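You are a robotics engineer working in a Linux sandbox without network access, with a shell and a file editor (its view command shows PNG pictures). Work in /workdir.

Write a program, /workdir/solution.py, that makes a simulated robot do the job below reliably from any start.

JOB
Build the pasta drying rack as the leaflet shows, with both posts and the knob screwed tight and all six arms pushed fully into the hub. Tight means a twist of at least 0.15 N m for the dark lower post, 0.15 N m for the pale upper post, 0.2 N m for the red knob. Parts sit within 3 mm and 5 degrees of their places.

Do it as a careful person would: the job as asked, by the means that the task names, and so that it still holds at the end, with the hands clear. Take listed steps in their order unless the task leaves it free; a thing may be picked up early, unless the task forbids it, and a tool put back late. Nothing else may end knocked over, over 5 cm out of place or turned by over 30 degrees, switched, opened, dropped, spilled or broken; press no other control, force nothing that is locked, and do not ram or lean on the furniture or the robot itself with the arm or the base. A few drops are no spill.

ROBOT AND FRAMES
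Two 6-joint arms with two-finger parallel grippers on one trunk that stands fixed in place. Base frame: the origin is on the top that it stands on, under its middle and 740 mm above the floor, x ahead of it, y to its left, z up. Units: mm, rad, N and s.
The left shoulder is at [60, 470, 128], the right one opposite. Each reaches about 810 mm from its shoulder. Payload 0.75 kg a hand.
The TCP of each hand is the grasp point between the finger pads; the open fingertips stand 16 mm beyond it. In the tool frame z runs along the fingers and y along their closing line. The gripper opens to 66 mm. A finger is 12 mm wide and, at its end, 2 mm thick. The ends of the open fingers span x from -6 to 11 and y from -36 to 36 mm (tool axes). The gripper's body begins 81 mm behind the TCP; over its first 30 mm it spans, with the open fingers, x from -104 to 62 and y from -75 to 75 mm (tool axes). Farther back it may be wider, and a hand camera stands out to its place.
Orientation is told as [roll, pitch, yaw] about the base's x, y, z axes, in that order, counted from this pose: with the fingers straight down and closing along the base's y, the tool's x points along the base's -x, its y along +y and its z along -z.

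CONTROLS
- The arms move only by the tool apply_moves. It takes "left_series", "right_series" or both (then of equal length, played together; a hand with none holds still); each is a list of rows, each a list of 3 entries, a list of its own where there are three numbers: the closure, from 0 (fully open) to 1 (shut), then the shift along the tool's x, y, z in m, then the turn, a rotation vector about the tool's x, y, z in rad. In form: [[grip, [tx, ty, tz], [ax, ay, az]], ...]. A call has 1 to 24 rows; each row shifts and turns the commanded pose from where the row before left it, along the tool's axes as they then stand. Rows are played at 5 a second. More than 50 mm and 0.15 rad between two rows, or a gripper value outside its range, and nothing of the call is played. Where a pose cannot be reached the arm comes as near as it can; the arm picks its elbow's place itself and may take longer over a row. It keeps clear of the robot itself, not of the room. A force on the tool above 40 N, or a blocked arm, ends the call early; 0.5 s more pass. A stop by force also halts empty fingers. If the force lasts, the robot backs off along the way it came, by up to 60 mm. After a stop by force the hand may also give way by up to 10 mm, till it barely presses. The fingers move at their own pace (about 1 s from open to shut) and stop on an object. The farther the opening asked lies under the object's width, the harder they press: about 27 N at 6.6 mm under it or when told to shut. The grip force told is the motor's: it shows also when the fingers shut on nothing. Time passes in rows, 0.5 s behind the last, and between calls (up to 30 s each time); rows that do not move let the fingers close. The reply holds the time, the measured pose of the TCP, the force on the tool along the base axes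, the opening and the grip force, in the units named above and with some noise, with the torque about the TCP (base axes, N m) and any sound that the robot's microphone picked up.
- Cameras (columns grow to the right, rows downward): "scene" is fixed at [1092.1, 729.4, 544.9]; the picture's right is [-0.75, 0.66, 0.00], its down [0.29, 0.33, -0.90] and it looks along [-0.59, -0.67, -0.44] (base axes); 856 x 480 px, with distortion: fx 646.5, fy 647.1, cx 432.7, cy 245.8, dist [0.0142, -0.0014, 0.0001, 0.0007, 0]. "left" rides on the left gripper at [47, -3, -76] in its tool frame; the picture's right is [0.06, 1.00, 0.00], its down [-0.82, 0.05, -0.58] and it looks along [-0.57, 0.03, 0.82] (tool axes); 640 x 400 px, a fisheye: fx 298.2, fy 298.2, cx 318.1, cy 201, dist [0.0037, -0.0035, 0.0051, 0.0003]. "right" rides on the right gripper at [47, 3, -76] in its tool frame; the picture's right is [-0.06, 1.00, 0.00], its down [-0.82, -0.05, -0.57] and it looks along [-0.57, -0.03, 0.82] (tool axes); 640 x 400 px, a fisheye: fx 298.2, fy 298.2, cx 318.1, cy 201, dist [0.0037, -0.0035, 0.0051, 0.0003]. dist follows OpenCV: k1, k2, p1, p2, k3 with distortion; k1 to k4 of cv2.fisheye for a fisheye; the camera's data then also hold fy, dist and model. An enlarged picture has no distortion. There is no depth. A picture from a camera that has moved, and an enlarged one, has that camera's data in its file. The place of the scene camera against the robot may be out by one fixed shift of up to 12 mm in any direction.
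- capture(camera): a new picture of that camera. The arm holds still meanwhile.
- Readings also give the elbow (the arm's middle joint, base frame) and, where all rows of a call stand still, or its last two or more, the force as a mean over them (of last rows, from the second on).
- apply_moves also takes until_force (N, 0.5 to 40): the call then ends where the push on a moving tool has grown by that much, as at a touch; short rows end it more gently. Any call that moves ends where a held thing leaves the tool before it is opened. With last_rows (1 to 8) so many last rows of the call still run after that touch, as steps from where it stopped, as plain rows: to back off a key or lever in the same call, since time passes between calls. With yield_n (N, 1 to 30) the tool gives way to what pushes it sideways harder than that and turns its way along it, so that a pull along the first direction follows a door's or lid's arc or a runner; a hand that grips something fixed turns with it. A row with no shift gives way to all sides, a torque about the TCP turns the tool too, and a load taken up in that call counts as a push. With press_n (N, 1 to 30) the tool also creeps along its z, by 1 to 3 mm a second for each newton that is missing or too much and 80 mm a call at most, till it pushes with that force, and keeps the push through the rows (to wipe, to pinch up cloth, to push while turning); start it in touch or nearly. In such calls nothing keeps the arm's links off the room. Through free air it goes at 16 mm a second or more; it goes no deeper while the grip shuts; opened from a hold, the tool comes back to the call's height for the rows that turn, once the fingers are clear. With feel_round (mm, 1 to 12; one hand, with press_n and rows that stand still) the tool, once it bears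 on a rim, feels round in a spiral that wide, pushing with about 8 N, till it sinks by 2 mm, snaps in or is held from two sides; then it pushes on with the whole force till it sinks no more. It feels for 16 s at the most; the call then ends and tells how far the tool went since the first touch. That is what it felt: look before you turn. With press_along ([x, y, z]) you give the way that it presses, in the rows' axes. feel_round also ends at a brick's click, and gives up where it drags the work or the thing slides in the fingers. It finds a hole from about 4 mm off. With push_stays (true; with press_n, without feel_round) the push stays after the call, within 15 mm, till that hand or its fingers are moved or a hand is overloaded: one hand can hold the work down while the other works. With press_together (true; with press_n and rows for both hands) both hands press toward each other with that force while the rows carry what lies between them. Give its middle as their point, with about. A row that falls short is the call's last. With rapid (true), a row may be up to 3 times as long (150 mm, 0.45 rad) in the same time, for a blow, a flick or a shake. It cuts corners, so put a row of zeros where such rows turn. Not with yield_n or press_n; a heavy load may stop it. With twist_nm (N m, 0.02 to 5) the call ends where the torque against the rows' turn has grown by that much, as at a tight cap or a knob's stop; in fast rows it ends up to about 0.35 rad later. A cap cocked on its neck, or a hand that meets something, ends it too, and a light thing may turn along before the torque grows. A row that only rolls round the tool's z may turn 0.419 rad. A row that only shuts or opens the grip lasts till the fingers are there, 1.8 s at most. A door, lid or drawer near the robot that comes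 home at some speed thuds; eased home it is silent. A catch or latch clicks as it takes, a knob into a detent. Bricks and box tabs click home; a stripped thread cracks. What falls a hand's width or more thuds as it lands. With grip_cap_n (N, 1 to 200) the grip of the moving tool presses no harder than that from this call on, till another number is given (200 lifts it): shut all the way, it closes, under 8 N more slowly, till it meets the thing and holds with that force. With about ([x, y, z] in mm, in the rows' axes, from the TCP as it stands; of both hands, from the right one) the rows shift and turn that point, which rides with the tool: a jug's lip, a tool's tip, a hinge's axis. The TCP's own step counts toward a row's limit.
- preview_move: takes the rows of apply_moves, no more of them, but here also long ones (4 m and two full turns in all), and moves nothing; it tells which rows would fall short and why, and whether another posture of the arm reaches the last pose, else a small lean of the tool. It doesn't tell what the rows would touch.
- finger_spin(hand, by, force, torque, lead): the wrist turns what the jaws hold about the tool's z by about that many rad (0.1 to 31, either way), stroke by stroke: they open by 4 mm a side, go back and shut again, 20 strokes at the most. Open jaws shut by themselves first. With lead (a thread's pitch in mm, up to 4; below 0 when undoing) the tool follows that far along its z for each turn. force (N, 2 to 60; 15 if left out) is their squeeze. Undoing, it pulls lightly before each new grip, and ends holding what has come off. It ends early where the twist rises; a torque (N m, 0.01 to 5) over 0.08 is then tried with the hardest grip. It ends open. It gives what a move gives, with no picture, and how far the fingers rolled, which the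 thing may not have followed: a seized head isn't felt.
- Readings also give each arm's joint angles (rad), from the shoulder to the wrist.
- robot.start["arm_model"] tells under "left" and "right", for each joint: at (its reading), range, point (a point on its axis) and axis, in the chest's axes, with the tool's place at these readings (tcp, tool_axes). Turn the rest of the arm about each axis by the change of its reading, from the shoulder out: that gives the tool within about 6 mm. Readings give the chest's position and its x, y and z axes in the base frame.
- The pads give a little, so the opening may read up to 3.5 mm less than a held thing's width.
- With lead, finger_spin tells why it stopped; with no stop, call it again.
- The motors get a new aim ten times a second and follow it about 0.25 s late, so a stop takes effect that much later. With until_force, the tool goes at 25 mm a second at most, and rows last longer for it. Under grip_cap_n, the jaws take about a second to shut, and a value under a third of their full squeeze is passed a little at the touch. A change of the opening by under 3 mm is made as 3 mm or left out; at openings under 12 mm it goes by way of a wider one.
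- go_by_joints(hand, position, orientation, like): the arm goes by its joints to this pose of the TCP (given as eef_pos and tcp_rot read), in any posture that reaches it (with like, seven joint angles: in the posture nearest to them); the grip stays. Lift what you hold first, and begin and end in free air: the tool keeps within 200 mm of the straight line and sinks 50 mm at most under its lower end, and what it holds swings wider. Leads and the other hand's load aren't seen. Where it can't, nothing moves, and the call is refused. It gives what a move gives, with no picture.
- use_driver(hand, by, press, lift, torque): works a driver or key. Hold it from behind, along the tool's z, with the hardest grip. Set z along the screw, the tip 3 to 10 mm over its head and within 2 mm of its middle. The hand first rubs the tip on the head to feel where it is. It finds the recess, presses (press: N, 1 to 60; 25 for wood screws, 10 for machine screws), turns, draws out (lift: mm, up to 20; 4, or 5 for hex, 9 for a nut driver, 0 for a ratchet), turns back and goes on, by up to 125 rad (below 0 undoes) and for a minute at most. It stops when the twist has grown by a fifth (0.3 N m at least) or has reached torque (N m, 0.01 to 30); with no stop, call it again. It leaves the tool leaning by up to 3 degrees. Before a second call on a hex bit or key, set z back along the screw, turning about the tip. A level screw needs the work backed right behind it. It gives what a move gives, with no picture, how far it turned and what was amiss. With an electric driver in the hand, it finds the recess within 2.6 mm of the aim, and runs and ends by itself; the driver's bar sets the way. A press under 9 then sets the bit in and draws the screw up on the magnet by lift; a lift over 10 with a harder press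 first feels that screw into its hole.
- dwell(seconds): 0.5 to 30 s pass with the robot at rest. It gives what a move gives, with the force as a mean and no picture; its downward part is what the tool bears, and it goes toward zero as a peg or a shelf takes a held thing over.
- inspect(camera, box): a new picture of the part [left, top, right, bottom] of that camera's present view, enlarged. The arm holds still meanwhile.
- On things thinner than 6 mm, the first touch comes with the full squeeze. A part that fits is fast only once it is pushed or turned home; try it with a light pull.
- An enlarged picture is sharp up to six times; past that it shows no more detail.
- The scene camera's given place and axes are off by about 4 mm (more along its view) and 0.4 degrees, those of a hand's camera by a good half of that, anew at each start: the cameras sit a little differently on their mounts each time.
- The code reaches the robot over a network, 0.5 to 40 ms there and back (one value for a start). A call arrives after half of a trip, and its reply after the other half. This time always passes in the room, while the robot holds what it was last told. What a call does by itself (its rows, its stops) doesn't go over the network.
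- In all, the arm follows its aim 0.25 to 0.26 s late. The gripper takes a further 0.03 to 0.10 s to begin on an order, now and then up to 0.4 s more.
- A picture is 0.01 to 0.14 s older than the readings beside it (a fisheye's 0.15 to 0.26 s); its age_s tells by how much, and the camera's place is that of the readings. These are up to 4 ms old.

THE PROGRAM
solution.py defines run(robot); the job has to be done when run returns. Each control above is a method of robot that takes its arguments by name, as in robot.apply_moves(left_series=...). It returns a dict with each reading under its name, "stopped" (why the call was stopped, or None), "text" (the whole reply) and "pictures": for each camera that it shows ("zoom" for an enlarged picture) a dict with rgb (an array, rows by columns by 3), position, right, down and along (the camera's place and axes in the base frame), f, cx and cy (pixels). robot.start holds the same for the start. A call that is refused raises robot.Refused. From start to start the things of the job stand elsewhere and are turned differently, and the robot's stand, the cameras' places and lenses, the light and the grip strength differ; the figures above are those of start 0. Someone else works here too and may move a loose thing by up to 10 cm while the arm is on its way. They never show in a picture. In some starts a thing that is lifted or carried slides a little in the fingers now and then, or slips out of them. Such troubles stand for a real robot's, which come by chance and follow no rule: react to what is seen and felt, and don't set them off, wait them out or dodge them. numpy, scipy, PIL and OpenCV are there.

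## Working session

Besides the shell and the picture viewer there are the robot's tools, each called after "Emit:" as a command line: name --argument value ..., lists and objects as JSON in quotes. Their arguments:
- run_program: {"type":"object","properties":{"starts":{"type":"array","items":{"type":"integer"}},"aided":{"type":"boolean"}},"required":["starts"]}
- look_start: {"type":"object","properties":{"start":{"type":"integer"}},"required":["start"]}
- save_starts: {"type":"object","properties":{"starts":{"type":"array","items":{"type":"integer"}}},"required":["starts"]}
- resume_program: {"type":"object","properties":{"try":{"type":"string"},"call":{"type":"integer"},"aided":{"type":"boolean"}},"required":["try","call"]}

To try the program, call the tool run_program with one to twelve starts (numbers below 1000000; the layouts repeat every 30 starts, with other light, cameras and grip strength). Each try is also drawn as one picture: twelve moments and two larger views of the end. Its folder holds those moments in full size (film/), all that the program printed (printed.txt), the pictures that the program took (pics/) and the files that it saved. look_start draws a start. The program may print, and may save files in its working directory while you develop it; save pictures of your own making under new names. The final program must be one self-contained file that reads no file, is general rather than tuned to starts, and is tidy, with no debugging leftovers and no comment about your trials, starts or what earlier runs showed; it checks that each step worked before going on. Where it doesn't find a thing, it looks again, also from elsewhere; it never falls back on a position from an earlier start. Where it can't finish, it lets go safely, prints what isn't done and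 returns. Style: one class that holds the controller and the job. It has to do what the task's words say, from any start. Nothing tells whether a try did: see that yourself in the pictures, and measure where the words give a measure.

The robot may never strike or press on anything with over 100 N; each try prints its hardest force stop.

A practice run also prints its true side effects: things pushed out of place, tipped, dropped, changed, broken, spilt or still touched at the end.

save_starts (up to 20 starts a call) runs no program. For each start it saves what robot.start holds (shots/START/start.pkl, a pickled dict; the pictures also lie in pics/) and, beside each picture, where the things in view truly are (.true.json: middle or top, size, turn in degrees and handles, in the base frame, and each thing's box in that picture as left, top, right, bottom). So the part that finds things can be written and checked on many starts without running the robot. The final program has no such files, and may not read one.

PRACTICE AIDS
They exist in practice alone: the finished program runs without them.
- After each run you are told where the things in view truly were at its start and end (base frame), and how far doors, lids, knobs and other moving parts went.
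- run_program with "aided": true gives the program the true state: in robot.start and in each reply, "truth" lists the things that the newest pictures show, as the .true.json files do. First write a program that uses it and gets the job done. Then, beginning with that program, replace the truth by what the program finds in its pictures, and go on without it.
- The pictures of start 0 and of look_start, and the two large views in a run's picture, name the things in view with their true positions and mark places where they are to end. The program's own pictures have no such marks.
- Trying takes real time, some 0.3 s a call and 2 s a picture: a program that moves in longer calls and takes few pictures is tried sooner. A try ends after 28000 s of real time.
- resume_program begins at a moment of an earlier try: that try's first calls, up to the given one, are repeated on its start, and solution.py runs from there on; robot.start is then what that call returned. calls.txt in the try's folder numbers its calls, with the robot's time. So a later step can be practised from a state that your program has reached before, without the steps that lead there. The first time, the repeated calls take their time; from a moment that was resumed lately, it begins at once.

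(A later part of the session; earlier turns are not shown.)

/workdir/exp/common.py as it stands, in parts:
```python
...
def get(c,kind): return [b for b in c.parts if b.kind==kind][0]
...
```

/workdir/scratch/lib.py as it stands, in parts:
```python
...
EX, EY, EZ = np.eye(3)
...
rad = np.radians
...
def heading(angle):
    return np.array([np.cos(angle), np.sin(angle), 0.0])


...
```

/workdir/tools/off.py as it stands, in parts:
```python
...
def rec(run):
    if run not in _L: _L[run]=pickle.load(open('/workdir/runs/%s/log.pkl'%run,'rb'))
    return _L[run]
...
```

View /workdir/scratch/v.png

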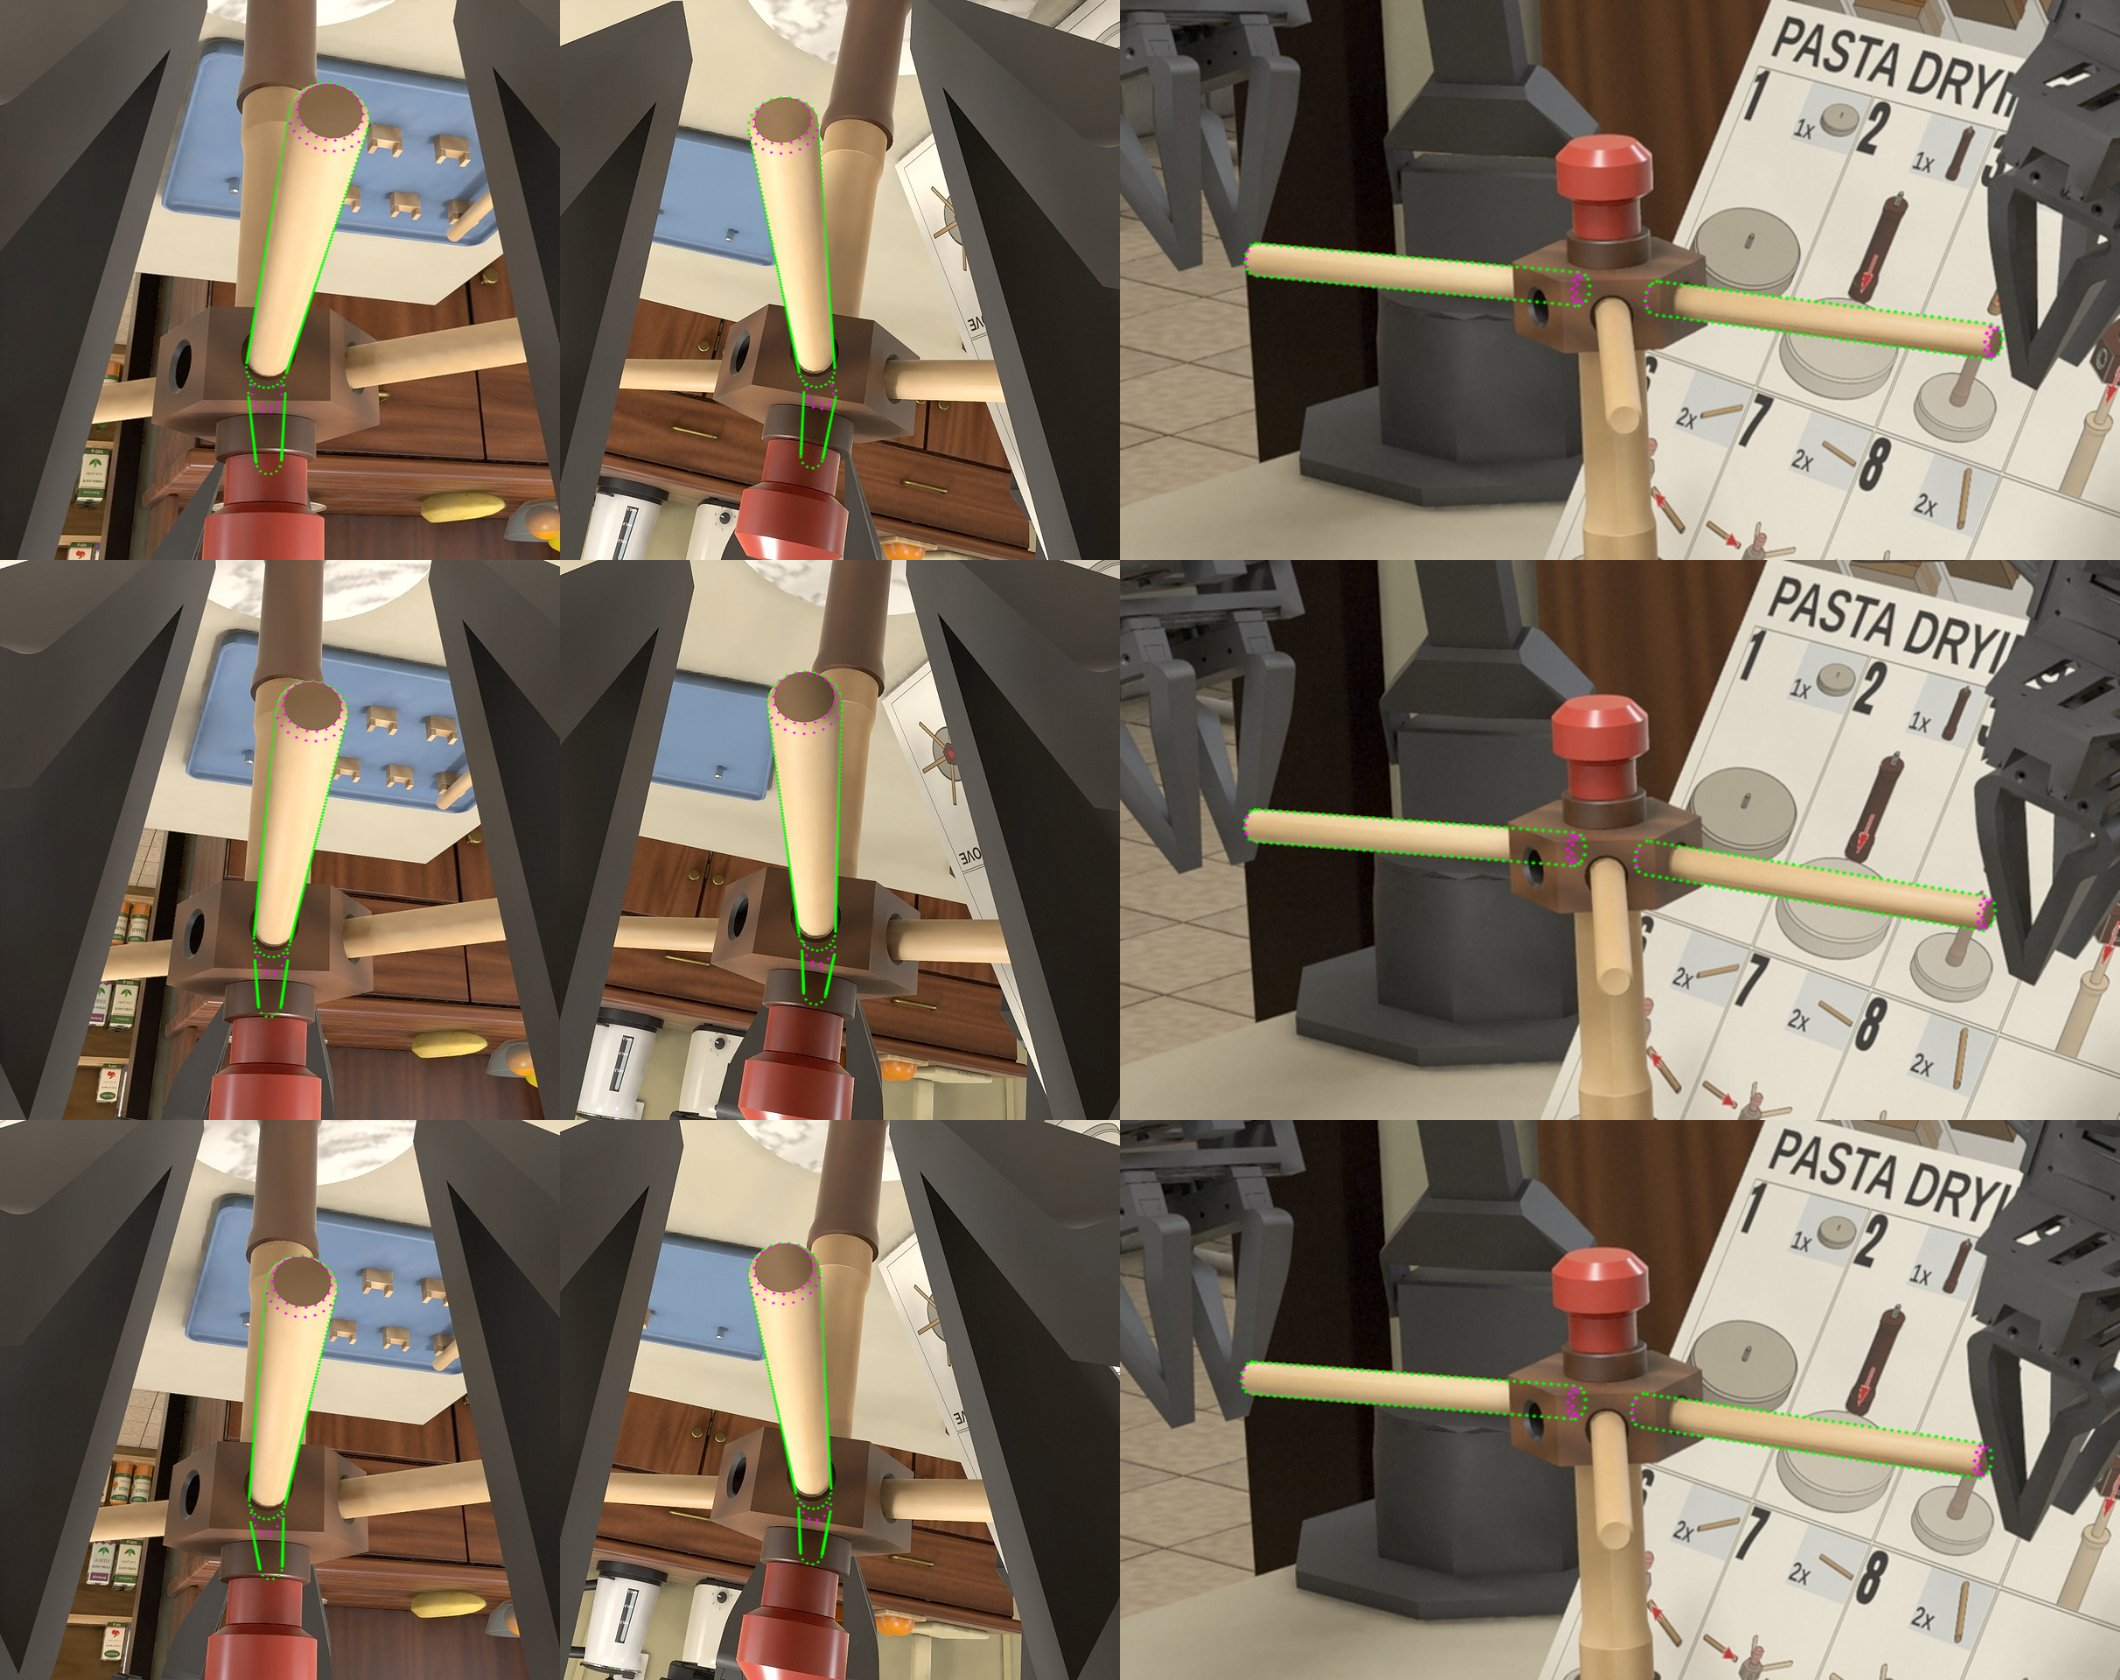

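```bash
cd /workdir && python3 -c "
import cv2,numpy as np
ims=[cv2.imread('runs/030_start104/look_%04d.jpg'%n) for n in (953,965,981)]
w=max(i.shape[1] for i in ims)
ims=[np.pad(i,((0,0),(0,w-i.shape[1]),(0,0))) for i in ims]
o=np.vstack(ims); o=cv2.resize(o,None,fx=0.8,fy=0.8,interpolation=cv2.INTER_AREA); print(o.shape); cv2.imwrite('scratch/v.png',o)
"; sed -n '477,505p' runs/030_start104/log.txt | cut -c1-200 | grep -E "arm|straighten|let go"; echo; grep -nE "PAIR D|push|straighten|squeezed|left in|let go|STOP|TROUBLE" runs/030_start100/log.txt | awk -F'[][]' '$2>=850 && $2<=1000' | cut -c1-260
```

```text
(1344, 1696, 3)
[939]   look 0.1s arm+[[161/168]/[122/127]][0.3 0.7 0.1] tool 0.2 0.1
[944]   look 0.1s arm+[[178/178]/[110/110]][-0.  -0.1  0.3] tool 0.1 0.2
[953]   look 0.4s arm+[[137/152]/[0/0]/[70/70]][ 0.   0.1 -0.4] arm+[[4/9]/[157/161]/[0/0]][-0.1  0.2  0.1] tool 1.3 0.3
[953] straighten hub [433.9 -30.  215.1] yaw 45.2 depth [18.4 18.5] off80 [-5.  -0.6] [-3.5 -1.1] |F| [9, 5]
[957]   look 0.3s arm+[[150/160]/[11/11]/[62/62]][ 0.1 -0.2 -0.6] arm+[[0/0]/[157/161]/[0/0]][-0.  -0.2 -0. ] tool 0.6 0.5
[957] straighten hub [433.8 -30.  215.2] yaw 45.4 depth [18.5 18.4] off80 [-1.4 -1.2] [-3.3 -1.2] |F| [8, 4]
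[961]   look 0.3s arm+[[128/136]/[8/8]/[56/56]][ 0.1 -0.  -0.4] arm+[[0/0]/[155/161]/[0/0]][ 0.  -0.1 -0. ] tool 0.3 0.5
[961] straighten hub [434.1 -30.6 215.3] yaw 45.4 depth [18.5 18.4] off80 [-0.2 -1.8] [-3.2 -1.1] |F| [2, 10]
[965]   look 0.3s arm+[[139/149]/[12/12]/[62/62]][-0.2  0.1 -0.2] arm+[[0/0]/[153/160]/[0/0]][-0.1 -0.2 -0.2] tool 0.6 0.8
[965] straighten hub [434.1 -30.8 215.5] yaw 45.6 depth [18.5 18.4] off80 [-0.4 -0.8] [-2.2 -1.1] |F| [16, 17]
[969]   look 0.4s arm+[[143/155]/[13/13]/[50/50]][ 0.1 -0.1 -0.4] arm+[[6/9]/[152/159]/[0/0]][-0.1 -0.1 -0. ] tool 0.6 0.6
[969] straighten hub [434.2 -31.3 215.5] yaw 45.6 depth [18.4 18.4] off80 [ 0.1 -0.8] [-1.7 -0.3] |F| [2, 7]
[973]   look 0.4s arm+[[145/156]/[15/15]/[60/60]][-0.1 -0.1 -0.7] arm+[[9/11]/[152/162]/[0/0]][-0.3 -0.2 -0.1] tool 0.8 0.8
[973] straighten hub [434.4 -31.5 215.4] yaw 45.4 depth [18.4 18.4] off80 [ 0.4 -0.5] [-1.1 -0.2] |F| [3, 6]
[981]   look 0.3s arm+[[160/172]/[32/32]/[129/129]][-0.4  0.  -0.3] arm+[[39/39]/[175/176]/[0/0]][-0.4 -0.3  0.1] tool 0.5 1.2
[981] let go hub [433.9 -31.  215.1] yaw 44.9 depth [18.4 18.4] off80 [ 0.4 -1.7] [ 0.1 -0. ] |F| [12, 8]

432:[850] push [21. 27.] [ 2.1  -0.09] [1.85 7.36] [34, 24] 
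433:[851] push [21. 30.] [ 2.1  -0.18] [1.85 7.36] [33, 32] 
436:[861] pushed hub [404.5  16.  214.3] yaw 101.4 depth [19.3 14.5] off80 [-0.   0.6] [ 3.2 -3.4] |F| [2, 4]
439:[866] left in hub [404.5  16.  214.3] yaw 101.4 depth [18.9 14.6] off80 [0.  0.6] [ 3.2 -3.4] |F| [3, 4]
440:[873] push [6. 6.] [ 0.93 -0.28] [1.64 5.95] [9, 6] 
441:[874] push [9. 9.] [ 1.01 -0.29] [1.64 5.95] [18, 9] 
442:[875] push [12. 12.] [ 1.15 -0.44] [1.64 5.95] [17, 11] 
443:[876] push [15. 15.] [ 1.26 -0.22] [1.64 5.95] [25, 13] 
444:[877] push [18. 18.] [ 1.51 -0.47] [1.64 5.95] [32, 16] 
445:[878] push [21. 21.] [ 2.08 -0.38] [1.64 5.95] [29, 23] 
446:[879] push [24. 24.] [ 2.07 -0.6 ] [1.64 5.95] [35, 21] 
447:[880] push [24. 27.] [ 2.29 -0.62] [1.64 5.95] [34, 24] 
448:[881] push [24. 30.] [ 2.78 -0.47] [1.64 5.95] [34, 26] 
451:[891] pushed hub [405.7  15.7 214.2] yaw 100.5 depth [19.3 16.1] off80 [-0.6  0.6] [ 2.8 -2.8] |F| [3, 4]
462:[907] straighten hub [406.6  12.9 213.9] yaw 46.5 depth [18.5 18.4] off80 [-4.7  1.9] [-3.5 -3. ] |F| [14, 12]
465:[911] straighten hub [406.2  12.9 213.8] yaw 46.6 depth [18.5 18.5] off80 [-1.4  1. ] [-3.1 -1.5] |F| [16, 8]
468:[915] straighten hub [406.3  12.4 214. ] yaw 46.2 depth [18.5 18.5] off80 [-0.4  0.5] [-2.4 -0.1] |F| [5, 11]
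471:[919] straighten hub [406.2  12.4 214. ] yaw 46.7 depth [18.5 18.5] off80 [-0.9  0.7] [-2.4 -0.4] |F| [6, 7]
474:[923] straighten hub [406.3  12.  214.1] yaw 46.7 depth [18.5 18.5] off80 [-0.4  0.5] [-1.8 -0. ] |F| [16, 18]
477:[927] straighten hub [406.3  12.  214.1] yaw 47.2 depth [18.5 18.5] off80 [-0.8  0.3] [-1.4 -0.6] |F| [13, 9]
480:[935] let go hub [406.2  12.4 213.8] yaw 46.3 depth [18.4 18.4] off80 [0.6 0.2] [0.4 3.8] |F| [9, 7]
481:[935] TROUBLE straighten a wooden arm does not stand straight Traceback (most recent call last):
496:[961] straighten hub [406.6  13.  214.2] yaw 46.5 depth [18.5 18.5] off80 [0.  0.6] [0.8 3.1] |F| [4, 2]
499:[965] straighten hub [406.8  13.5 214.3] yaw 46.6 depth [18.5 18.5] off80 [-0.1  0.7] [-0.1  0.5] |F| [4, 2]
502:[972] let go hub [406.7  12.8 213.9] yaw 46.4 depth [18.5 18.5] off80 [0.3 0.7] [-0.2  1. ] |F| [8, 6]
503:[976] PAIR DONE 1 hub ([403.0, 15.0, 232.0], -133.0, 0) | az-13 r82.0 lat0.5 z227 yaw0 t10 | az167 r82.0 lat0.5 z228 yaw0 t11 | az47 r81.4 lat0.7 z228 yaw0 t10 | az-133 r84.9 lat-0.1 z228 yaw0 t11 low []
```

View /workdir/scratch/v.png

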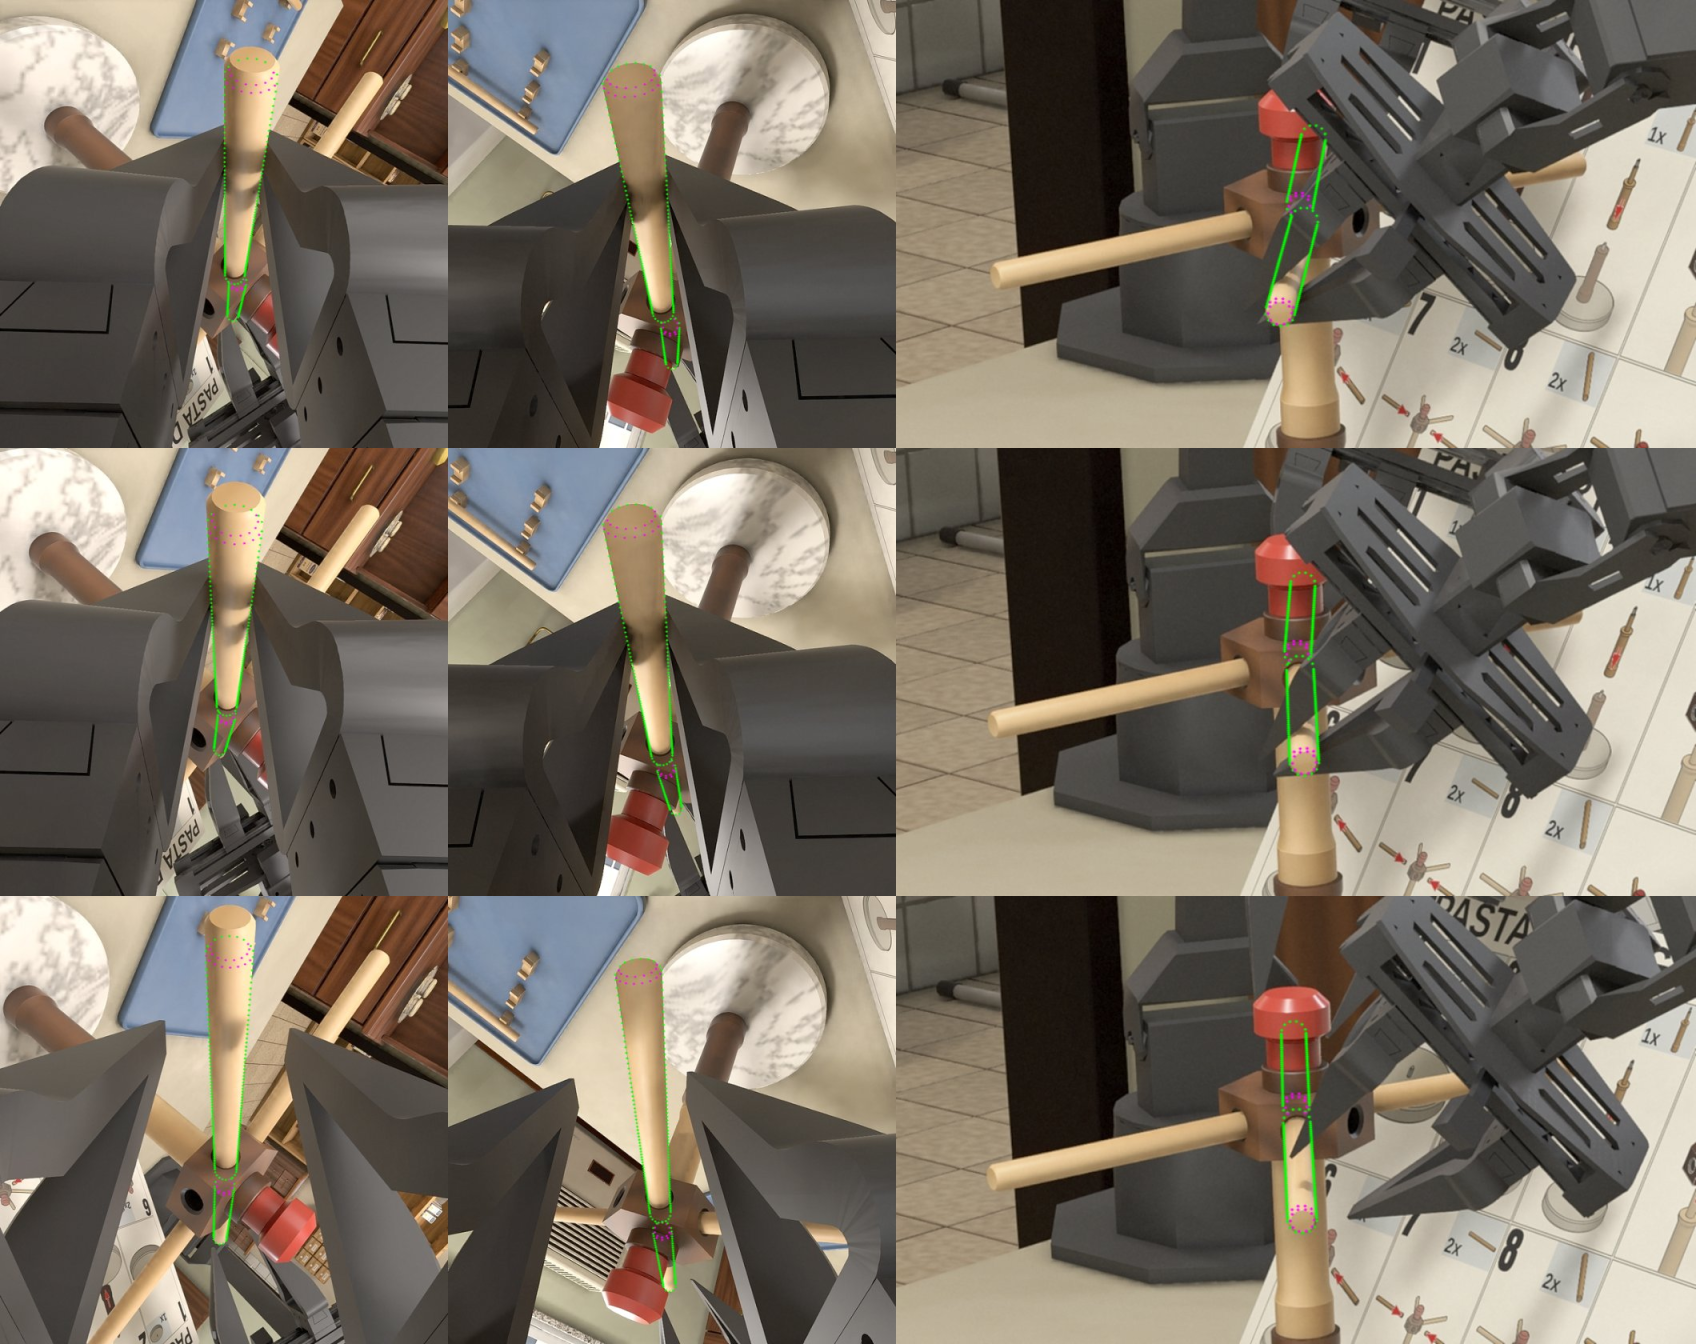

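```bash
cd /workdir && sed -n '/def play/,/def back_off/p' src/k_robot.py; grep -nE "^(PUSH|PUSHER|FRICTION_BAND|STIFF|PINCH|HOLE_DEPTH|LEANS|FACING|ENTERED)" src/*.py
```

```text
    def play(self, paths):
        """Plays a row for each set of joint aims in paths, a list of (arm, aims), once the fingers have the opening
        asked of them; returns why it stopped, or None."""
        if any(arm.asked != arm.sent and np.any(path[0] != arm.aim) for arm, path in paths):
            paths = [(arm, [arm.aim, *path]) for arm, path in paths]
        count = max(len(path) for _, path in paths)
        paths = [(arm, list(path) + [path[-1]] * (count - len(path))) for arm, path in paths]
        for first in range(0, count, 24):
            series = {}
            for arm, path in paths:
                rows, before = [], forward(arm, arm.aim)
                for q in path[first:first + 24]:
                    after = forward(arm, q)
                    step = inv(before) @ after
                    rows.append([1 - arm.asked / FULL_OPENING, (step[:3, 3] / 1000).tolist(), rotvec(step).tolist()])
                    before, arm.aim = after, np.array(q)
                series[arm.name + "_series"], arm.sent = rows, arm.asked
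            reply = self.call("apply_moves", **series)
            if reply["stopped"]:
                for arm in self.arms:
                    arm.aim = arm.q.copy()
                return reply["stopped"]
            for arm, _ in paths:
                if np.abs(arm.aim - arm.q).max() > 0.2 or f"{arm.name} hand out of reach" in reply["text"]:
                    self.take_bearings(arm)
                    return "the arm did not follow its aim"
        return None

    def set_fingers(self, arm, opening):
        arm.asked = float(np.clip(opening, 0, FULL_OPENING))
        self.play([(arm, [arm.aim])])

    def take_bearings(self, arm):
        """Gives the arm an absolute aim, since rows only count from the last one."""
        aim = arm.q + arm.lead
        tool = forward(arm, aim)
        self.call("go_by_joints", hand=arm.name, position=tool[:3, 3].tolist(),
                  orientation=Rotation.from_matrix(tool[:3, :3] @ DOWN).as_euler("xyz").tolist(),
                  like=np.insert(aim * arm.sign, 2, 0.0).tolist())
        arm.aim = aim

    # ------------------------------------------------------------ moving soft joints exactly

    @staticmethod
    def paced(arm, q, waypoints, stride):
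        """Joint angles from q through the waypoints, at most stride mm apart and within a row's turn."""
        rows = []
        for goal in waypoints:
            tools = [forward(arm, q + (goal - q) * s) for s in np.linspace(0, 1, 5)]
            shift = max(norm(b[:3, 3] - a[:3, 3]) for a, b in zip(tools, tools[1:])) * 4
            angle = max(norm(rotvec(inv(a) @ b)) for a, b in zip(tools, tools[1:])) * 4
            n = int(max(1, np.ceil(shift / stride), np.ceil(angle / min(0.144, stride / 100))))
            rows += [q + (goal - q) * (i + 1) / n for i in range(n)]
            q = goal
        return rows

    def glide(self, moves, stride=30.0, learn=True, press=0.0):
        """Takes the readings through waypoints, given as a list of (arm, waypoints), pressing down with so many newtons
        on the way. Each joint's aim leads it by its friction, and by an offset learnt from where it comes to rest."""
        paths, lessons = [], []
        for arm, waypoints in moves:
            aims, q, way = [], arm.q, np.zeros(6)
            for goal in self.paced(arm, q, waypoints, stride):
                q, step = goal, goal - q
                way = np.where(np.abs(step) > 2e-4, np.sign(step), way)
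                aims.append(q + arm.lead + way * FRICTION_BAND - press * jacobian(arm, q)[2] / STIFFNESS)
            aims[-1:] = [aims[-1] - step * left for left in (0.5, 0.2, 0.05, 0, 0)]
            paths.append((arm, self.paced(arm, arm.aim, aims + [q + arm.lead + 0.3 * way * FRICTION_BAND], 45.0)))
            lessons.append((arm, q, np.abs(way) * np.where(np.abs(q - arm.q) > 0.05, 0.6, 0.45)))
        stopped = self.play(paths)
        for arm, goal, gain in lessons if learn and not stopped else ():
            arm.lead = arm.lead + gain * np.clip(goal - arm.q, -0.02, 0.02)
        return stopped

    def settle(self, arm, tool, within=0.9, point=(0, 0, 0)):
        """Corrects the arm till a point of the tool lies within so many mm of its goal, with the tool about true.
        As each joint that moves adds some scatter, only those that matter are moved."""
        marks = point + np.array([np.zeros(3), -50 * EZ, 30 * EX])
        goal = self.solved(arm, tool)
        for attempt in range(8):
            misses = apply(tool, marks) - apply(arm.joints.at, marks)
            miss = max(norm(misses[0]), 1.4 * norm(misses[1:] - misses[0], axis=1).max())
            if miss < within or attempt == 7:
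                return miss
            slope = jacobian(arm, arm.q)
            slope[:3] += np.cross(slope[3:].T, arm.joints.at[:3, :3] @ point).T
            slope[3:] *= 70
            wanted, best = slope @ (goal - arm.q), None
            for chosen in (np.flatnonzero([mask >> j & 1 for j in range(6)]) for mask in range(1, 64)):
                step = np.zeros(6)
                step[chosen] = np.linalg.lstsq(slope[:, chosen], wanted, rcond=None)[0]
                cost = norm(slope @ step - wanted) ** 2 + 0.04 * len(chosen) + (norm(arm.q + step - goal) / 0.02) ** 2
                best = (cost, step) if best is None or cost < best[0] else best
            if self.glide([(arm, [arm.q + best[1]])], 10.0):
                raise RuntimeError(f"the {arm.name} arm was stopped")

    @staticmethod
    def solved(arm, tool):
        q, cost = joints_for(arm, tool)
        if not np.isfinite(cost).all():
            raise RuntimeError(f"the {arm.name} arm cannot reach its goal")
        return q

    def line(self, arm, tool):
        """Joint waypoints that take the tool to a pose, as straight as its reach allows."""
        start = arm.joints.at
        count = int(norm(tool[:3, 3] - start[:3, 3]) / 8 + norm(rotvec(inv(start) @ tool)) / 0.08) + 1
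        way, costs = joints_for(arm, np.array([blend(start, tool, (i + 1) / count) for i in range(count)]))
        return [*way[np.isfinite(costs)][:-1], self.solved(arm, tool)]

    def relax(self, arm):
        """Lets the arm stop pressing on what it touches."""
        self.glide([(arm, [arm.q])])

    def exert(self, efforts):
        """Each arm, given as (arm, tool, force), keeps to the line through a tool pose and pushes along it."""
        paths = []
        for arm, tool, force in efforts:
            way = unit(force)
            goal, cost = joints_for(arm, shifted(tool, way * (way @ (arm.joints.at - tool)[:3, 3])))
            goal = goal if np.isfinite(cost) else arm.q
            slope = jacobian(arm, goal)
            onward = np.clip(np.linalg.solve(slope, np.r_[way, 0, 0, 0]) / 0.0005, -1, 1)
            aim = goal + arm.lead + onward * FRICTION_BAND + force @ slope[:3] / STIFFNESS
            paths.append((arm, list(np.linspace(arm.aim, aim, 4)[1:]) + [aim] * 2))
        return self.play(paths)

    def slide(self, arm, tool, stride=10.0, within=None, point=(0, 0, 0)):
        if self.glide([(arm, self.line(arm, tool))], stride):
            raise RuntimeError(f"the {arm.name} arm was stopped")
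        if within:
            self.settle(arm, tool, within, point)

    def back_off(self, arm, length):
src/f_grasps.py:98:PUSHER, PUSH = np.array([-5.2, 0.0, 1.0]), 30
src/f_grasps.py:100:PINCH, PINCH_REACH = np.array([PAD_X, 0.0, 2.0]), 115.0
src/f_grasps.py:102:FACING, TWIST_STEP = rad(100), rad(27)
src/f_grasps.py:105:ENTERED, INWARD = 3.3, turn(EY * rad(20)) @ -EX
src/k_robot.py:5:FRICTION_BAND, SAG = rad([0.1, 0.95, 0.35, 0.1, 0.22, 0.1]), rad([0, -1.0, -0.2, 0, -0.1, 0])
src/k_robot.py:6:STIFFNESS = np.array([190, 190, 190, 90, 90, 30]) * 1000.0
```

```bash
cd /workdir && cat > scratch/pushv.py <<'E'
exec(open('/workdir/tools/off.py').read())
import re
run=sys.argv[1]; a,b=map(int,sys.argv[2:4]); yaw=float(sys.argv[4])
R=rec(run); w=heading(rad(yaw)); s=np.cross(EZ,w); M=np.array([w,s,EZ])
txt={int(re.match(r'\[(\d+)\]',l).group(1)):l for l in open('/workdir/runs/%s/log.txt'%run) if re.match(r'\[\d+\] push ',l)}
p0={}
for d in R[a-1:b]:
    if 'left_eef_pos' not in d: continue
    out=[]
    for h,sg in(('left',-1),('right',1)):
        p=np.array(d[h+'_eef_pos']); p0.setdefault(h,p); m=M*np.array([sg,1,1])[:,None]
        out+=[h[0],'pos',(m@(p-p0[h])).round(1),'F',(-m@np.array(d[h+'_ft_force'])).round(0)]
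    print(d['n'],txt.get(d['n'],'')[11:25].split(']')[0],*out,'t%.0f'%d['time_s'])
E
python3 scratch/pushv.py 030_start104 851 864 105; echo; python3 scratch/pushv.py 030_start104 886 897 105; echo; python3 scratch/pushv.py 030_start104 916 929 105
```

```text
851  l pos [0. 0. 0.] F [ 5. -2.  2.] r pos [0. 0. 0.] F [ 2.  3. -1.] t1683
852 [6. 6. l pos [ 0.6 -1.3 -3.5] F [ 6.  1. -5.] r pos [-0.  -0.8 -2.5] F [ 7.  6. -6.] t1685
853 [9. 9. l pos [ 0.7 -1.5 -4.5] F [16. -3.  1.] r pos [ 0.1 -0.9 -4. ] F [ 8.  8. -6.] t1686
854 [12. 12. l pos [ 0.7 -2.6 -5.3] F [18. -4.  1.] r pos [ 0.2 -0.9 -4.3] F [14. -1.  1.] t1688
855 [15. 15. l pos [ 1.  -3.  -5.4] F [19. -0. -1.] r pos [ 0.1 -0.9 -4.4] F [17. -6.  4.] t1689
856 [18. 18. l pos [ 1.9 -4.4 -5.5] F [16.  3. -4.] r pos [ 0.3 -0.5 -4.6] F [16.  1. -2.] t1691
857 [21. 21. l pos [ 2.9 -5.  -5.3] F [30. -5.  6.] r pos [ 4.5  0.3 -4.1] F [18. -7.  4.] t1692
858 [21. 21. l pos [ 3.9 -5.4 -5.7] F [29. -5.  5.] r pos [ 9.3  1.9 -4.1] F [18. -6.  2.] t1694
859 [21. 21. l pos [ 4.4 -5.3 -5.2] F [28. -3.  5.] r pos [11.6  2.3 -3.9] F [ 22. -11.   6.] t1696
860 [21. 21. l pos [ 5.5 -5.9 -5.5] F [30. -5.  5.] r pos [11.9  1.7 -3.2] F [ 25. -16.   7.] t1697
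861 [21. 21. l pos [ 5.9 -5.9 -5.6] F [30. -4.  4.] r pos [12.1  1.3 -3. ] F [ 25. -14.   6.] t1698
862 [24. 24. l pos [ 7.2 -6.7 -4.8] F [27. -0.  0.] r pos [11.8  0.7 -3. ] F [ 26. -10.   3.] t1700
863 [27. 27. l pos [ 7.5 -8.7 -4.9] F [-3.  2. -4.] r pos [11.   0.4 -3.2] F [-1.  4. -3.] t1702
864  l pos [ 7.3 -9.1 -5.2] F [-6.  7. -2.] r pos [11.2  2.1 -1.6] F [-2. 19. -6.] t1703

886  l pos [0. 0. 0.] F [ 1.  1. -1.] r pos [0. 0. 0.] F [ 5. -3.  4.] t1738
887 [6. 6. l pos [ 0.8  2.2 -5.2] F [ 2.  7. -5.] r pos [0.  0.1 0. ] F [10. -8.  3.] t1739
888 [9. 9. l pos [ 0.9  2.2 -5.3] F [18. -2.  4.] r pos [0.  0.  0.1] F [14. -9.  5.] t1741
889 [12. 12. l pos [ 1.2  2.2 -5. ] F [17. -2.  1.] r pos [-0.1 -0.3  0. ] F [14.  1. -1.] t1742
890 [15. 15. l pos [ 1.3  2.  -4.6] F [26. -4.  7.] r pos [-0.2 -0.6 -0.1] F [16. -3. -1.] t1744
891 [18. 18. l pos [ 1.9  1.1 -3.1] F [21. -1.  0.] r pos [-0.2 -0.9 -0.3] F [20.  4. -4.] t1745
892 [21. 21. l pos [ 2.1  1.  -2.9] F [32. -2.  5.] r pos [-0.3 -0.8 -0.4] F [21. -1. -1.] t1747
893 [24. 24. l pos [ 3.1 -0.1 -1.2] F [28. -0. -1.] r pos [-0.7 -1.2 -0.7] F [24.  1. -2.] t1748
894 [26.95 27.   l pos [ 3.8 -0.2 -0.9] F [33. -3.  1.] r pos [-1.2 -1.3 -0.8] F [28. -4.  2.] t1750
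895 [26.95 30.   l pos [ 4.3 -0.1 -0.6] F [37. -5.  5.] r pos [-1.6 -1.8 -1. ] F [27.  4. -3.] t1751
896  l pos [ 3.7 -1.4  0.3] F [-2.  3. -5.] r pos [-1.8 -2.2 -1. ] F [ 0.  4. -2.] t1752
897  l pos [ 3.1 -0.7 -0.6] F [19. -2.  3.] r pos [-0.2 -1.4 -0.9] F [14. -4.  2.] t1754

916  l pos [0. 0. 0.] F [ 6. -3.  2.] r pos [0. 0. 0.] F [ 3. -4.  2.] t1783
917 [6. 6. l pos [ 0.1  0.2 -0.3] F [14. -3.  5.] r pos [ 0.1 -0.3  1.6] F [ 10. -15.   9.] t1784
918 [9. 9. l pos [0.3 0.6 0.6] F [19. -5.  5.] r pos [0.1 0.3 2.5] F [ 12. -16.   9.] t1786
919 [12. 12. l pos [ 0.5 -0.1  1.6] F [17. -3.  2.] r pos [-0.  -0.4  3. ] F [14. -2. -1.] t1787
920 [15. 15. l pos [ 0.9 -0.9  2.4] F [29. -7.  7.] r pos [-0.2 -0.8  2.9] F [16.  0. -2.] t1789
921 [18. 18. l pos [ 1.5 -1.6  2.4] F [21. -2.  0.] r pos [-0.3 -1.3  2.6] F [19. -4.  0.] t1790
922 [21. 21. l pos [ 1.8 -1.9  2.6] F [34. -7.  8.] r pos [-0.4 -1.4  2.6] F [ 23. -14.   6.] t1792
923 [21. 24. l pos [ 2.1 -2.1  2.7] F [33. -6.  6.] r pos [-0.3 -1.5  2.8] F [ 25. -12.   5.] t1793
924 [21. 27. l pos [ 2.1 -2.   3.5] F [36. -7.  8.] r pos [-0.2 -1.7  3. ] F [ 27. -14.   6.] t1795
925 [21. 30. l pos [ 2.2 -2.1  3.7] F [34. -7.  6.] r pos [-0.3 -1.8  3.1] F [27. -8.  3.] t1796
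926  l pos [ 2.2 -2.1  3.5] F [15.  3. -6.] r pos [-0.1 -1.8  3.1] F [20. -0. -2.] t1798
927  l pos [ 1.9 -1.6  3.1] F [17. -3.  3.] r pos [-0.  -1.6  2.9] F [11.  4. -4.] t1799
928  l pos [ 1.5 -0.   2.3] F [ 9. -3.  2.] r pos [-0.  -1.6  1. ] F [ 4.  9. -7.] t1801
929  l pos [ 1.3 -0.1  2.3] F [-2.  2. -1.] r pos [-0.1 -1.5  0.9] F [ 3.  3. -0.] t1803
```

```bash
cd /workdir && cat > scratch/pushstat.py <<'E'
import re,glob,numpy as np
num=r'-?\d+\.?\d*'
for f in sorted(glob.glob('runs/030_*/log.txt'))+sorted(glob.glob('runs/029_*/log.txt')):
    L=open(f).read().split('\n'); out=[]; cur=None
    for l in L:
        if '] left in' in l:
            v=[float(x) for x in re.findall(num,l.split('depth')[1].replace('off80',''))]; cur=dict(d0=v[:2],o0=v[2:6],rows=[])
        elif '] push [' in l and cur is not None:
            v=[float(x) for x in re.findall(num,l.split('push')[1])]; cur['rows'].append(v)
        elif '] pushed' in l and cur and cur['rows']:
            v=[float(x) for x in re.findall(num,l.split('depth')[1].replace('off80',''))]; R=np.array(cur['rows'])
            lev=[]
            for k in (0,1):
                need=18.4-cur['d0'][k]; g=R[:,2+k]; i=np.flatnonzero(g>g[-1]-1.2)
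                lev.append('%2.0f'%R[i[0],:2].max() if need>2 else ' -')
            out.append('%s/%s d%.1f/%.1f b%.1f/%.1f'%(*lev,v[0],v[1],np.hypot(*v[2:4]),np.hypot(*v[4:6])))
        elif 'CHECKPOINT pair' in l: out.append('|')
    print(f[5:17].replace('start',''),' '.join(out))
E
python3 scratch/pushstat.py
```

```text
030_100 21/21 d18.4/18.3 b1.7/0.8 | 24/24 d18.6/13.2 b0.5/2.8  -/ 6 d19.3/14.5 b0.6/4.7  -/ 6 d19.3/16.1 b0.8/4.0 | 24/21 d18.2/18.6 b3.2/1.8 |
030_101 
030_104 27/24 d17.9/18.3 b2.2/1.8 | 24/21 d12.9/18.7 b3.3/1.1 27/ - d15.4/18.4 b2.3/2.1 18/ - d17.1/18.4 b1.9/2.2 | 15/15 d18.5/18.6 b3.0/0.9 |
030_106 24/21 d18.9/18.0 b2.7/1.3 | 30/27 d19.2/14.2 b2.3/2.4  -/12 d19.1/18.6 b1.8/3.6 | 21/21 d18.9/18.3 b0.4/1.4 |
030_107 18/24 d18.7/18.4 b0.9/2.1 | 21/15 d18.5/18.5 b2.4/2.8 | 18/18 d18.5/18.7 b1.3/2.1 |
030_109 27/21 d18.0/18.0 b2.0/2.4 | 18/18 d18.1/17.9 b2.7/1.6 | 18/15 d17.9/17.8 b3.1/2.4 |
030_38/ 21/18 d18.4/17.7 b2.4/2.6 | 21/15 d18.5/17.9 b3.2/2.4 | 21/18 d18.6/17.7 b2.3/2.4 |
030_61/ 21/27 d18.7/17.7 b1.8/2.4 | 18/27 d18.8/18.6 b1.4/0.5 | 18/27 d19.0/18.3 b1.0/1.1 |
030_66/ 24/27 d17.7/18.5 b1.9/1.0 | 24/24 d17.9/18.2 b3.1/2.3 | 24/24 d18.0/18.2 b1.9/1.9 |
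030_67/ 21/21 d18.1/18.3 b3.3/2.2 |  -/27 d18.7/19.0 b3.7/1.8 | 21/21 d18.1/18.3 b2.9/1.5 | 15/15 d18.4/18.3 b2.1/2.0 |  -/ 6 d18.4/18.5 b1.5/3.7 |
030_92/ 24/24 d18.0/18.0 b2.5/1.9 | 18/18 d18.1/18.2 b3.3/1.8 | 30/30 d18.1/16.9 b2.0/1.7  -/ - d18.2/18.3 b1.9/2.4 |
030_95/ 15/12 d18.3/18.5 b2.7/2.0 |  -/ - d18.5/18.5 b1.4/1.7 |
029_38/ 21/18 d18.6/18.5 b2.4/1.5 | 24/24 d18.5/17.8 b3.3/1.9 | 21/27 d12.4/18.5 b3.7/1.6 21/ - d16.7/18.4 b2.2/2.5  -/ - d17.7/18.7 b2.4/1.5 |
029_60/ 18/27 d18.6/18.3 b2.1/1.1 | 18/18 d18.6/17.9 b3.1/2.3 | 21/18 d18.6/18.1 b2.4/1.2 |
029_61/ 21/27 d18.4/17.8 b0.9/1.8 | 24/18 d18.6/11.4 b1.1/2.6  -/ 6 d18.5/13.0 b0.7/3.8  -/27 d18.5/17.9 b1.8/3.0 |
029_63/ 18/24 d18.6/18.5 b1.6/2.2 | 18/21 d18.8/18.5 b1.9/1.9 | 18/24 d18.9/18.8 b2.1/2.3 |
029_64/ 24/24 d18.6/12.0 b0.6/4.5  -/ 6 d19.0/13.7 b0.5/5.3  -/27 d18.9/18.8 b1.1/3.2 | 18/18 d18.0/18.8 b1.8/1.0 | 27/21 d18.4/14.1 b1.5/3.1  -/ 6 d18.4/17.1 b1.3/3.7 |
029_66/ 21/27 d18.4/18.3 b2.3/2.9 | 18/24 d18.0/18.2 b2.3/1.4 |
029_67/ 
029_69/ 18/24 d18.6/18.8 b0.8/2.3 | 21/ 6 d18.4/18.9 b2.9/2.8 | 24/18 d18.3/18.9 b2.2/1.9 |
029_72/ 21/27 d18.1/18.8 b1.1/1.9 | 15/ 6 d18.5/18.9 b2.2/2.3 | 21/21 d18.4/19.1 b1.0/2.7 |
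029_73/ 24/27 d18.5/18.3 b1.8/1.9 | 30/15 d18.2/18.4 b1.2/1.7 | 27/18 d18.1/14.5 b2.1/3.5  -/ 6 d18.5/18.4 b1.9/3.0 |
029_75/ 18/18 d18.8/18.3 b2.9/1.4 | 18/27 d18.6/18.3 b3.4/1.4 |  -/27 d18.3/18.6 b1.4/1.2 |
029_78/ 21/24 d18.1/18.2 b1.7/1.9 | 18/18 d18.1/18.3 b3.4/1.6 | 15/15 d18.2/18.2 b2.6/3.2 |
```

```bash
cd /workdir && cat src/r_job.py; for s in 029_start38 029_start64 029_start61 029_start73; do grep -E "END" runs/$s/log.txt | cut -c1-300; done; grep -h TEXT runs/030_*/log.txt | cut -c1-150 | sed 's/^\[[0-9]*\]//' | sort | uniq -c | sort -rn | head
```

```text
    # ------------------------------------------------------------ the job

    def withdraw(self, let_go):
        """After a mishap: notes what has slipped out of the hands, and takes them out of the way. They keep what they
        hold, and stay with a wooden arm that is in its hole, unless they are to let go."""
        for arm in self.arms:
            self.call("dwell", seconds=0.5)
            if arm.load and not self.holds(arm):
                body = arm.load
                self.release(arm, 30)
                self.forget(body)
            elif arm.load in self.dowels and not arm.inside and norm(self.tip_in_hole(arm.load, arm.hole)) < 15:
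                self.lower(arm, shifted(arm.joints.at, self.hole_way(arm.hole) * 15), 5.0)
                self.look_at_hub([arm], 2.5)
            elif not arm.load and arm.asked < 1 and arm.opening > 5:
                self.set_fingers(arm, arm.opening + 20)
            if arm.inside and let_go:
                self.relax(arm)
                self.leave_in_hole(arm)
        self.park_both()
        for arm in (arm for arm in self.arms if arm.load and let_go):
            self.lay_aside(arm)

    def persist(self, step, *arguments, tries=6):
        """Does a step, and begins it anew after a mishap, every other time with empty hands."""
        for attempt in range(tries):
            try:
                if attempt:
                    self.withdraw(attempt % 2 == 0)
                return step(*arguments)
            except RuntimeError as trouble:
                say('TROUBLE', step.__name__, trouble, traceback.format_exc()[-900:] if attempt < 2 else '')
                if attempt == tries - 1:
                    raise

    def steps(self):
        """Does the leaflet's steps one by one, and yields after each."""
        self.survey()
        self.persist(self.place_foot)
        for body in (self.dark, self.pale, self.hub, self.knob):
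            self.persist(self.add_to_rack, body)
            self.rise += self.height_over_seat(body)
            say('DONE', body.kind, self.rise, tt(self, body.kind), checkpoint(self, body.kind))
            yield
        first = self.persist(self.face_rack)
        for pair in range(3):
            self.left.hole, self.right.hole = (first + pair) % 6, (first + pair + 3) % 6
            say('PAIR', self.left.hole, np.degrees(azimuth(self.hole_way(self.left.hole))), *yaws(self))
            self.persist(self.add_pair, pair == 2, tries=2)
            say('PAIR DONE', pair, dow(self))
            yield

    def build(self):
        undone = ["the dark post", "the pale post", "the hub", "the knob", "arms 1 and 2", "arms 3 and 4", "arms 5 and 6"]
        try:
            for _ in self.steps():
                undone.pop(0)
            print("The drying rack is built.")
        except RuntimeError as trouble:
            print(f"Stopped, as {trouble}. Not fitted: {', '.join(undone)}.")
            try:
                self.withdraw(True)
            except RuntimeError as trouble:
                print(f"The hands are not clear, as {trouble}.")
[1168] END hub ([406.0, -15.0, 232.0], 48.0, 0) | az-12 r81.8 lat0.0 z227 yaw0 t6 | az168 r82.8 lat0.2 z226 yaw0 t2 | az48 r82.1 lat-0.1 z227 yaw0 t2 | az-132 r82.9 lat0.6 z229 yaw0 t12 | az108 r82.2 lat0.6 z227 yaw0 t3 | az-73 r81.6 lat-1.3 z228 yaw0 t4 low []
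[1348] END hub ([459.0, 15.0, 232.0], 100.0, 0) | az-19 r81.6 lat1.0 z226 yaw1 t6 | az161 r81.6 lat1.0 z227 yaw1 t11 | az40 r82.3 lat0.1 z226 yaw0 t6 | az-140 r82.3 lat0.1 z227 yaw0 t11 | az101 r81.4 lat0.9 z228 yaw1 t9 | az-80 r83.2 lat-0.5 z228 yaw0 t17 low []
[1982] END hub ([428.0, -38.0, 232.0], 109.0, 0) | az-10 r82.2 lat1.7 z224 yaw1 t11 | az169 r81.4 lat0.5 z224 yaw0 t12 | az50 r82.3 lat1.3 z225 yaw1 t178 | az-130 r81.7 lat2.1 z225 yaw1 t12 | az109 r81.6 lat0.5 z230 yaw1 t80 | az-71 r91.1 lat0.4 z229 yaw0 t5 low []
[1222] END hub ([417.0, 63.0, 232.0], -77.0, 0) | az-16 r82.3 lat1.1 z227 yaw1 t8 | az164 r81.3 lat0.8 z227 yaw1 t11 | az44 r82.0 lat1.4 z226 yaw1 t2 | az-136 r81.3 lat0.7 z226 yaw0 t9 | az103 r82.0 lat-0.5 z228 yaw0 t3 | az-76 r81.5 lat1.7 z228 yaw1 t13 low []
```

```bash
cd /workdir && grep -nE "PAIR|straighten|let go|pushed|STOP|TROUBLE" runs/030_start67/log.txt | awk -F'[][]' '$2>=640 && $2<=960' | cut -c1-230
```

```text
343:[660] pushed hub [389.2  10.3 214.4] yaw 99.3 depth [18.1 18.3] off80 [-2.6 -2.1] [2.2 0.4] |F| [3, 3]
354:[675] straighten hub [392.7   5.5 214.6] yaw 45.1 depth [18.4 18.4] off80 [-4.1 -1.1] [-4.  -1.3] |F| [6, 8]
357:[679] straighten hub [393.4   5.9 215. ] yaw 45.2 depth [18.5 18.5] off80 [-1.4 -0.8] [-2.  -3.4] |F| [5, 14]
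360:[683] straighten hub [393.6   6.3 215. ] yaw 45.8 depth [18.5 18.5] off80 [-0.8 -0.6] [-1.5 -2.5] |F| [5, 10]
363:[687] straighten hub [393.9   6.9 215. ] yaw 45.9 depth [18.5 18.5] off80 [-0.2 -0.3] [-1.4  0.4] |F| [9, 15]
366:[691] straighten hub [393.7   6.8 215. ] yaw 45.8 depth [18.5 18.5] off80 [-0.  0.] [-1.   0.2] |F| [8, 6]
369:[695] straighten hub [393.8   6.7 215. ] yaw 45.6 depth [18.5 18.5] off80 [0.2 0.2] [-0.8  0.3] |F| [8, 10]
372:[703] let go hub [393.8   6.3 214.6] yaw 45.0 depth [18.5 18.5] off80 [1.  0.6] [ 0.7 -3.6] |F| [6, 7]
373:[703] TROUBLE straighten a wooden arm does not stand straight Traceback (most recent call last):
388:[727] straighten hub [394.    7.3 214.5] yaw 44.9 depth [18.5 18.5] off80 [1.1 0.9] [ 0.2 -3.1] |F| [4, 2]
391:[731] straighten hub [393.8   7.  214.6] yaw 44.7 depth [18.5 18.5] off80 [1.1 1.5] [-0.   0.3] |F| [15, 3]
394:[735] straighten hub [393.9   6.8 214.6] yaw 44.9 depth [18.5 18.5] off80 [-0.2  1.7] [-0.3  0.3] |F| [8, 4]
397:[739] straighten hub [394.    7.1 214.5] yaw 44.9 depth [18.5 18.4] off80 [-0.6  0.2] [-0.4  0.2] |F| [5, 3]
400:[746] let go hub [393.9   7.1 214.4] yaw 45.1 depth [18.5 18.5] off80 [-0.8  0.2] [-0.5 -4.4] |F| [6, 4]
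401:[746] TROUBLE straighten a wooden arm does not stand straight Traceback (most recent call last):
416:[771] straighten hub [393.9   6.9 214.5] yaw 44.9 depth [18.5 18.4] off80 [0.2 1.8] [ 0.1 -4.6] |F| [2, 2]
419:[775] straighten hub [393.7   7.3 214.7] yaw 44.8 depth [18.5 18.5] off80 [ 0.5 -0.5] [ 0.4 -0.3] |F| [3, 4]
422:[782] let go hub [393.9   7.  214.4] yaw 45.2 depth [18.5 18.4] off80 [ 0.1 -0.5] [-0.1 -5. ] |F| [9, 4]
423:[782] TROUBLE straighten a wooden arm does not stand straight 
424:[782] TROUBLE add_pair a wooden arm does not stand straight Traceback (most recent call last):
495:[908] pushed hub [400.6  13.5 214. ] yaw 47.2 depth [18.7 19. ] off80 [2.1 3.1] [-1.6  0.8] |F| [5, 2]
500:[910] TROUBLE straighten the hub or a wooden arm at it is not seen where it should be Traceback (most recent call last):
518:[932] straighten hub [401.   13.5 214.1] yaw 47.1 depth [18.4 18.4] off80 [1.8 3.1] [-1.7  0.5] |F| [1, 2]
521:[936] straighten hub [401.1  13.6 214.1] yaw 47.0 depth [18.5 18.5] off80 [0.2 0.8] [-0.7 -0.6] |F| [7, 13]
524:[940] straighten hub [400.9  13.2 214. ] yaw 47.0 depth [18.5 18.5] off80 [-0.1  0.2] [-0.2  0.2] |F| [11, 6]
527:[947] let go hub [400.8  13.3 213.8] yaw 47.1 depth [18.5 18.5] off80 [-0.2 -0. ] [-0.2  0.5] |F| [7, 5]
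528:[951] PAIR DONE 0 hub ([393.0, 15.0, 232.0], -13.0, 0) | az47 r82.1 lat-0.0 z227 yaw0 t10 | az-133 r82.1 lat-0.0 z228 yaw0 t17 low []
529:[952] PAIR 3 107.05 yaws [149.0, 70.0, 44.0, -13.0, 38.0] rel [-79.0, -26.0, -57.0, 51.0] knob-pale -6.00
```

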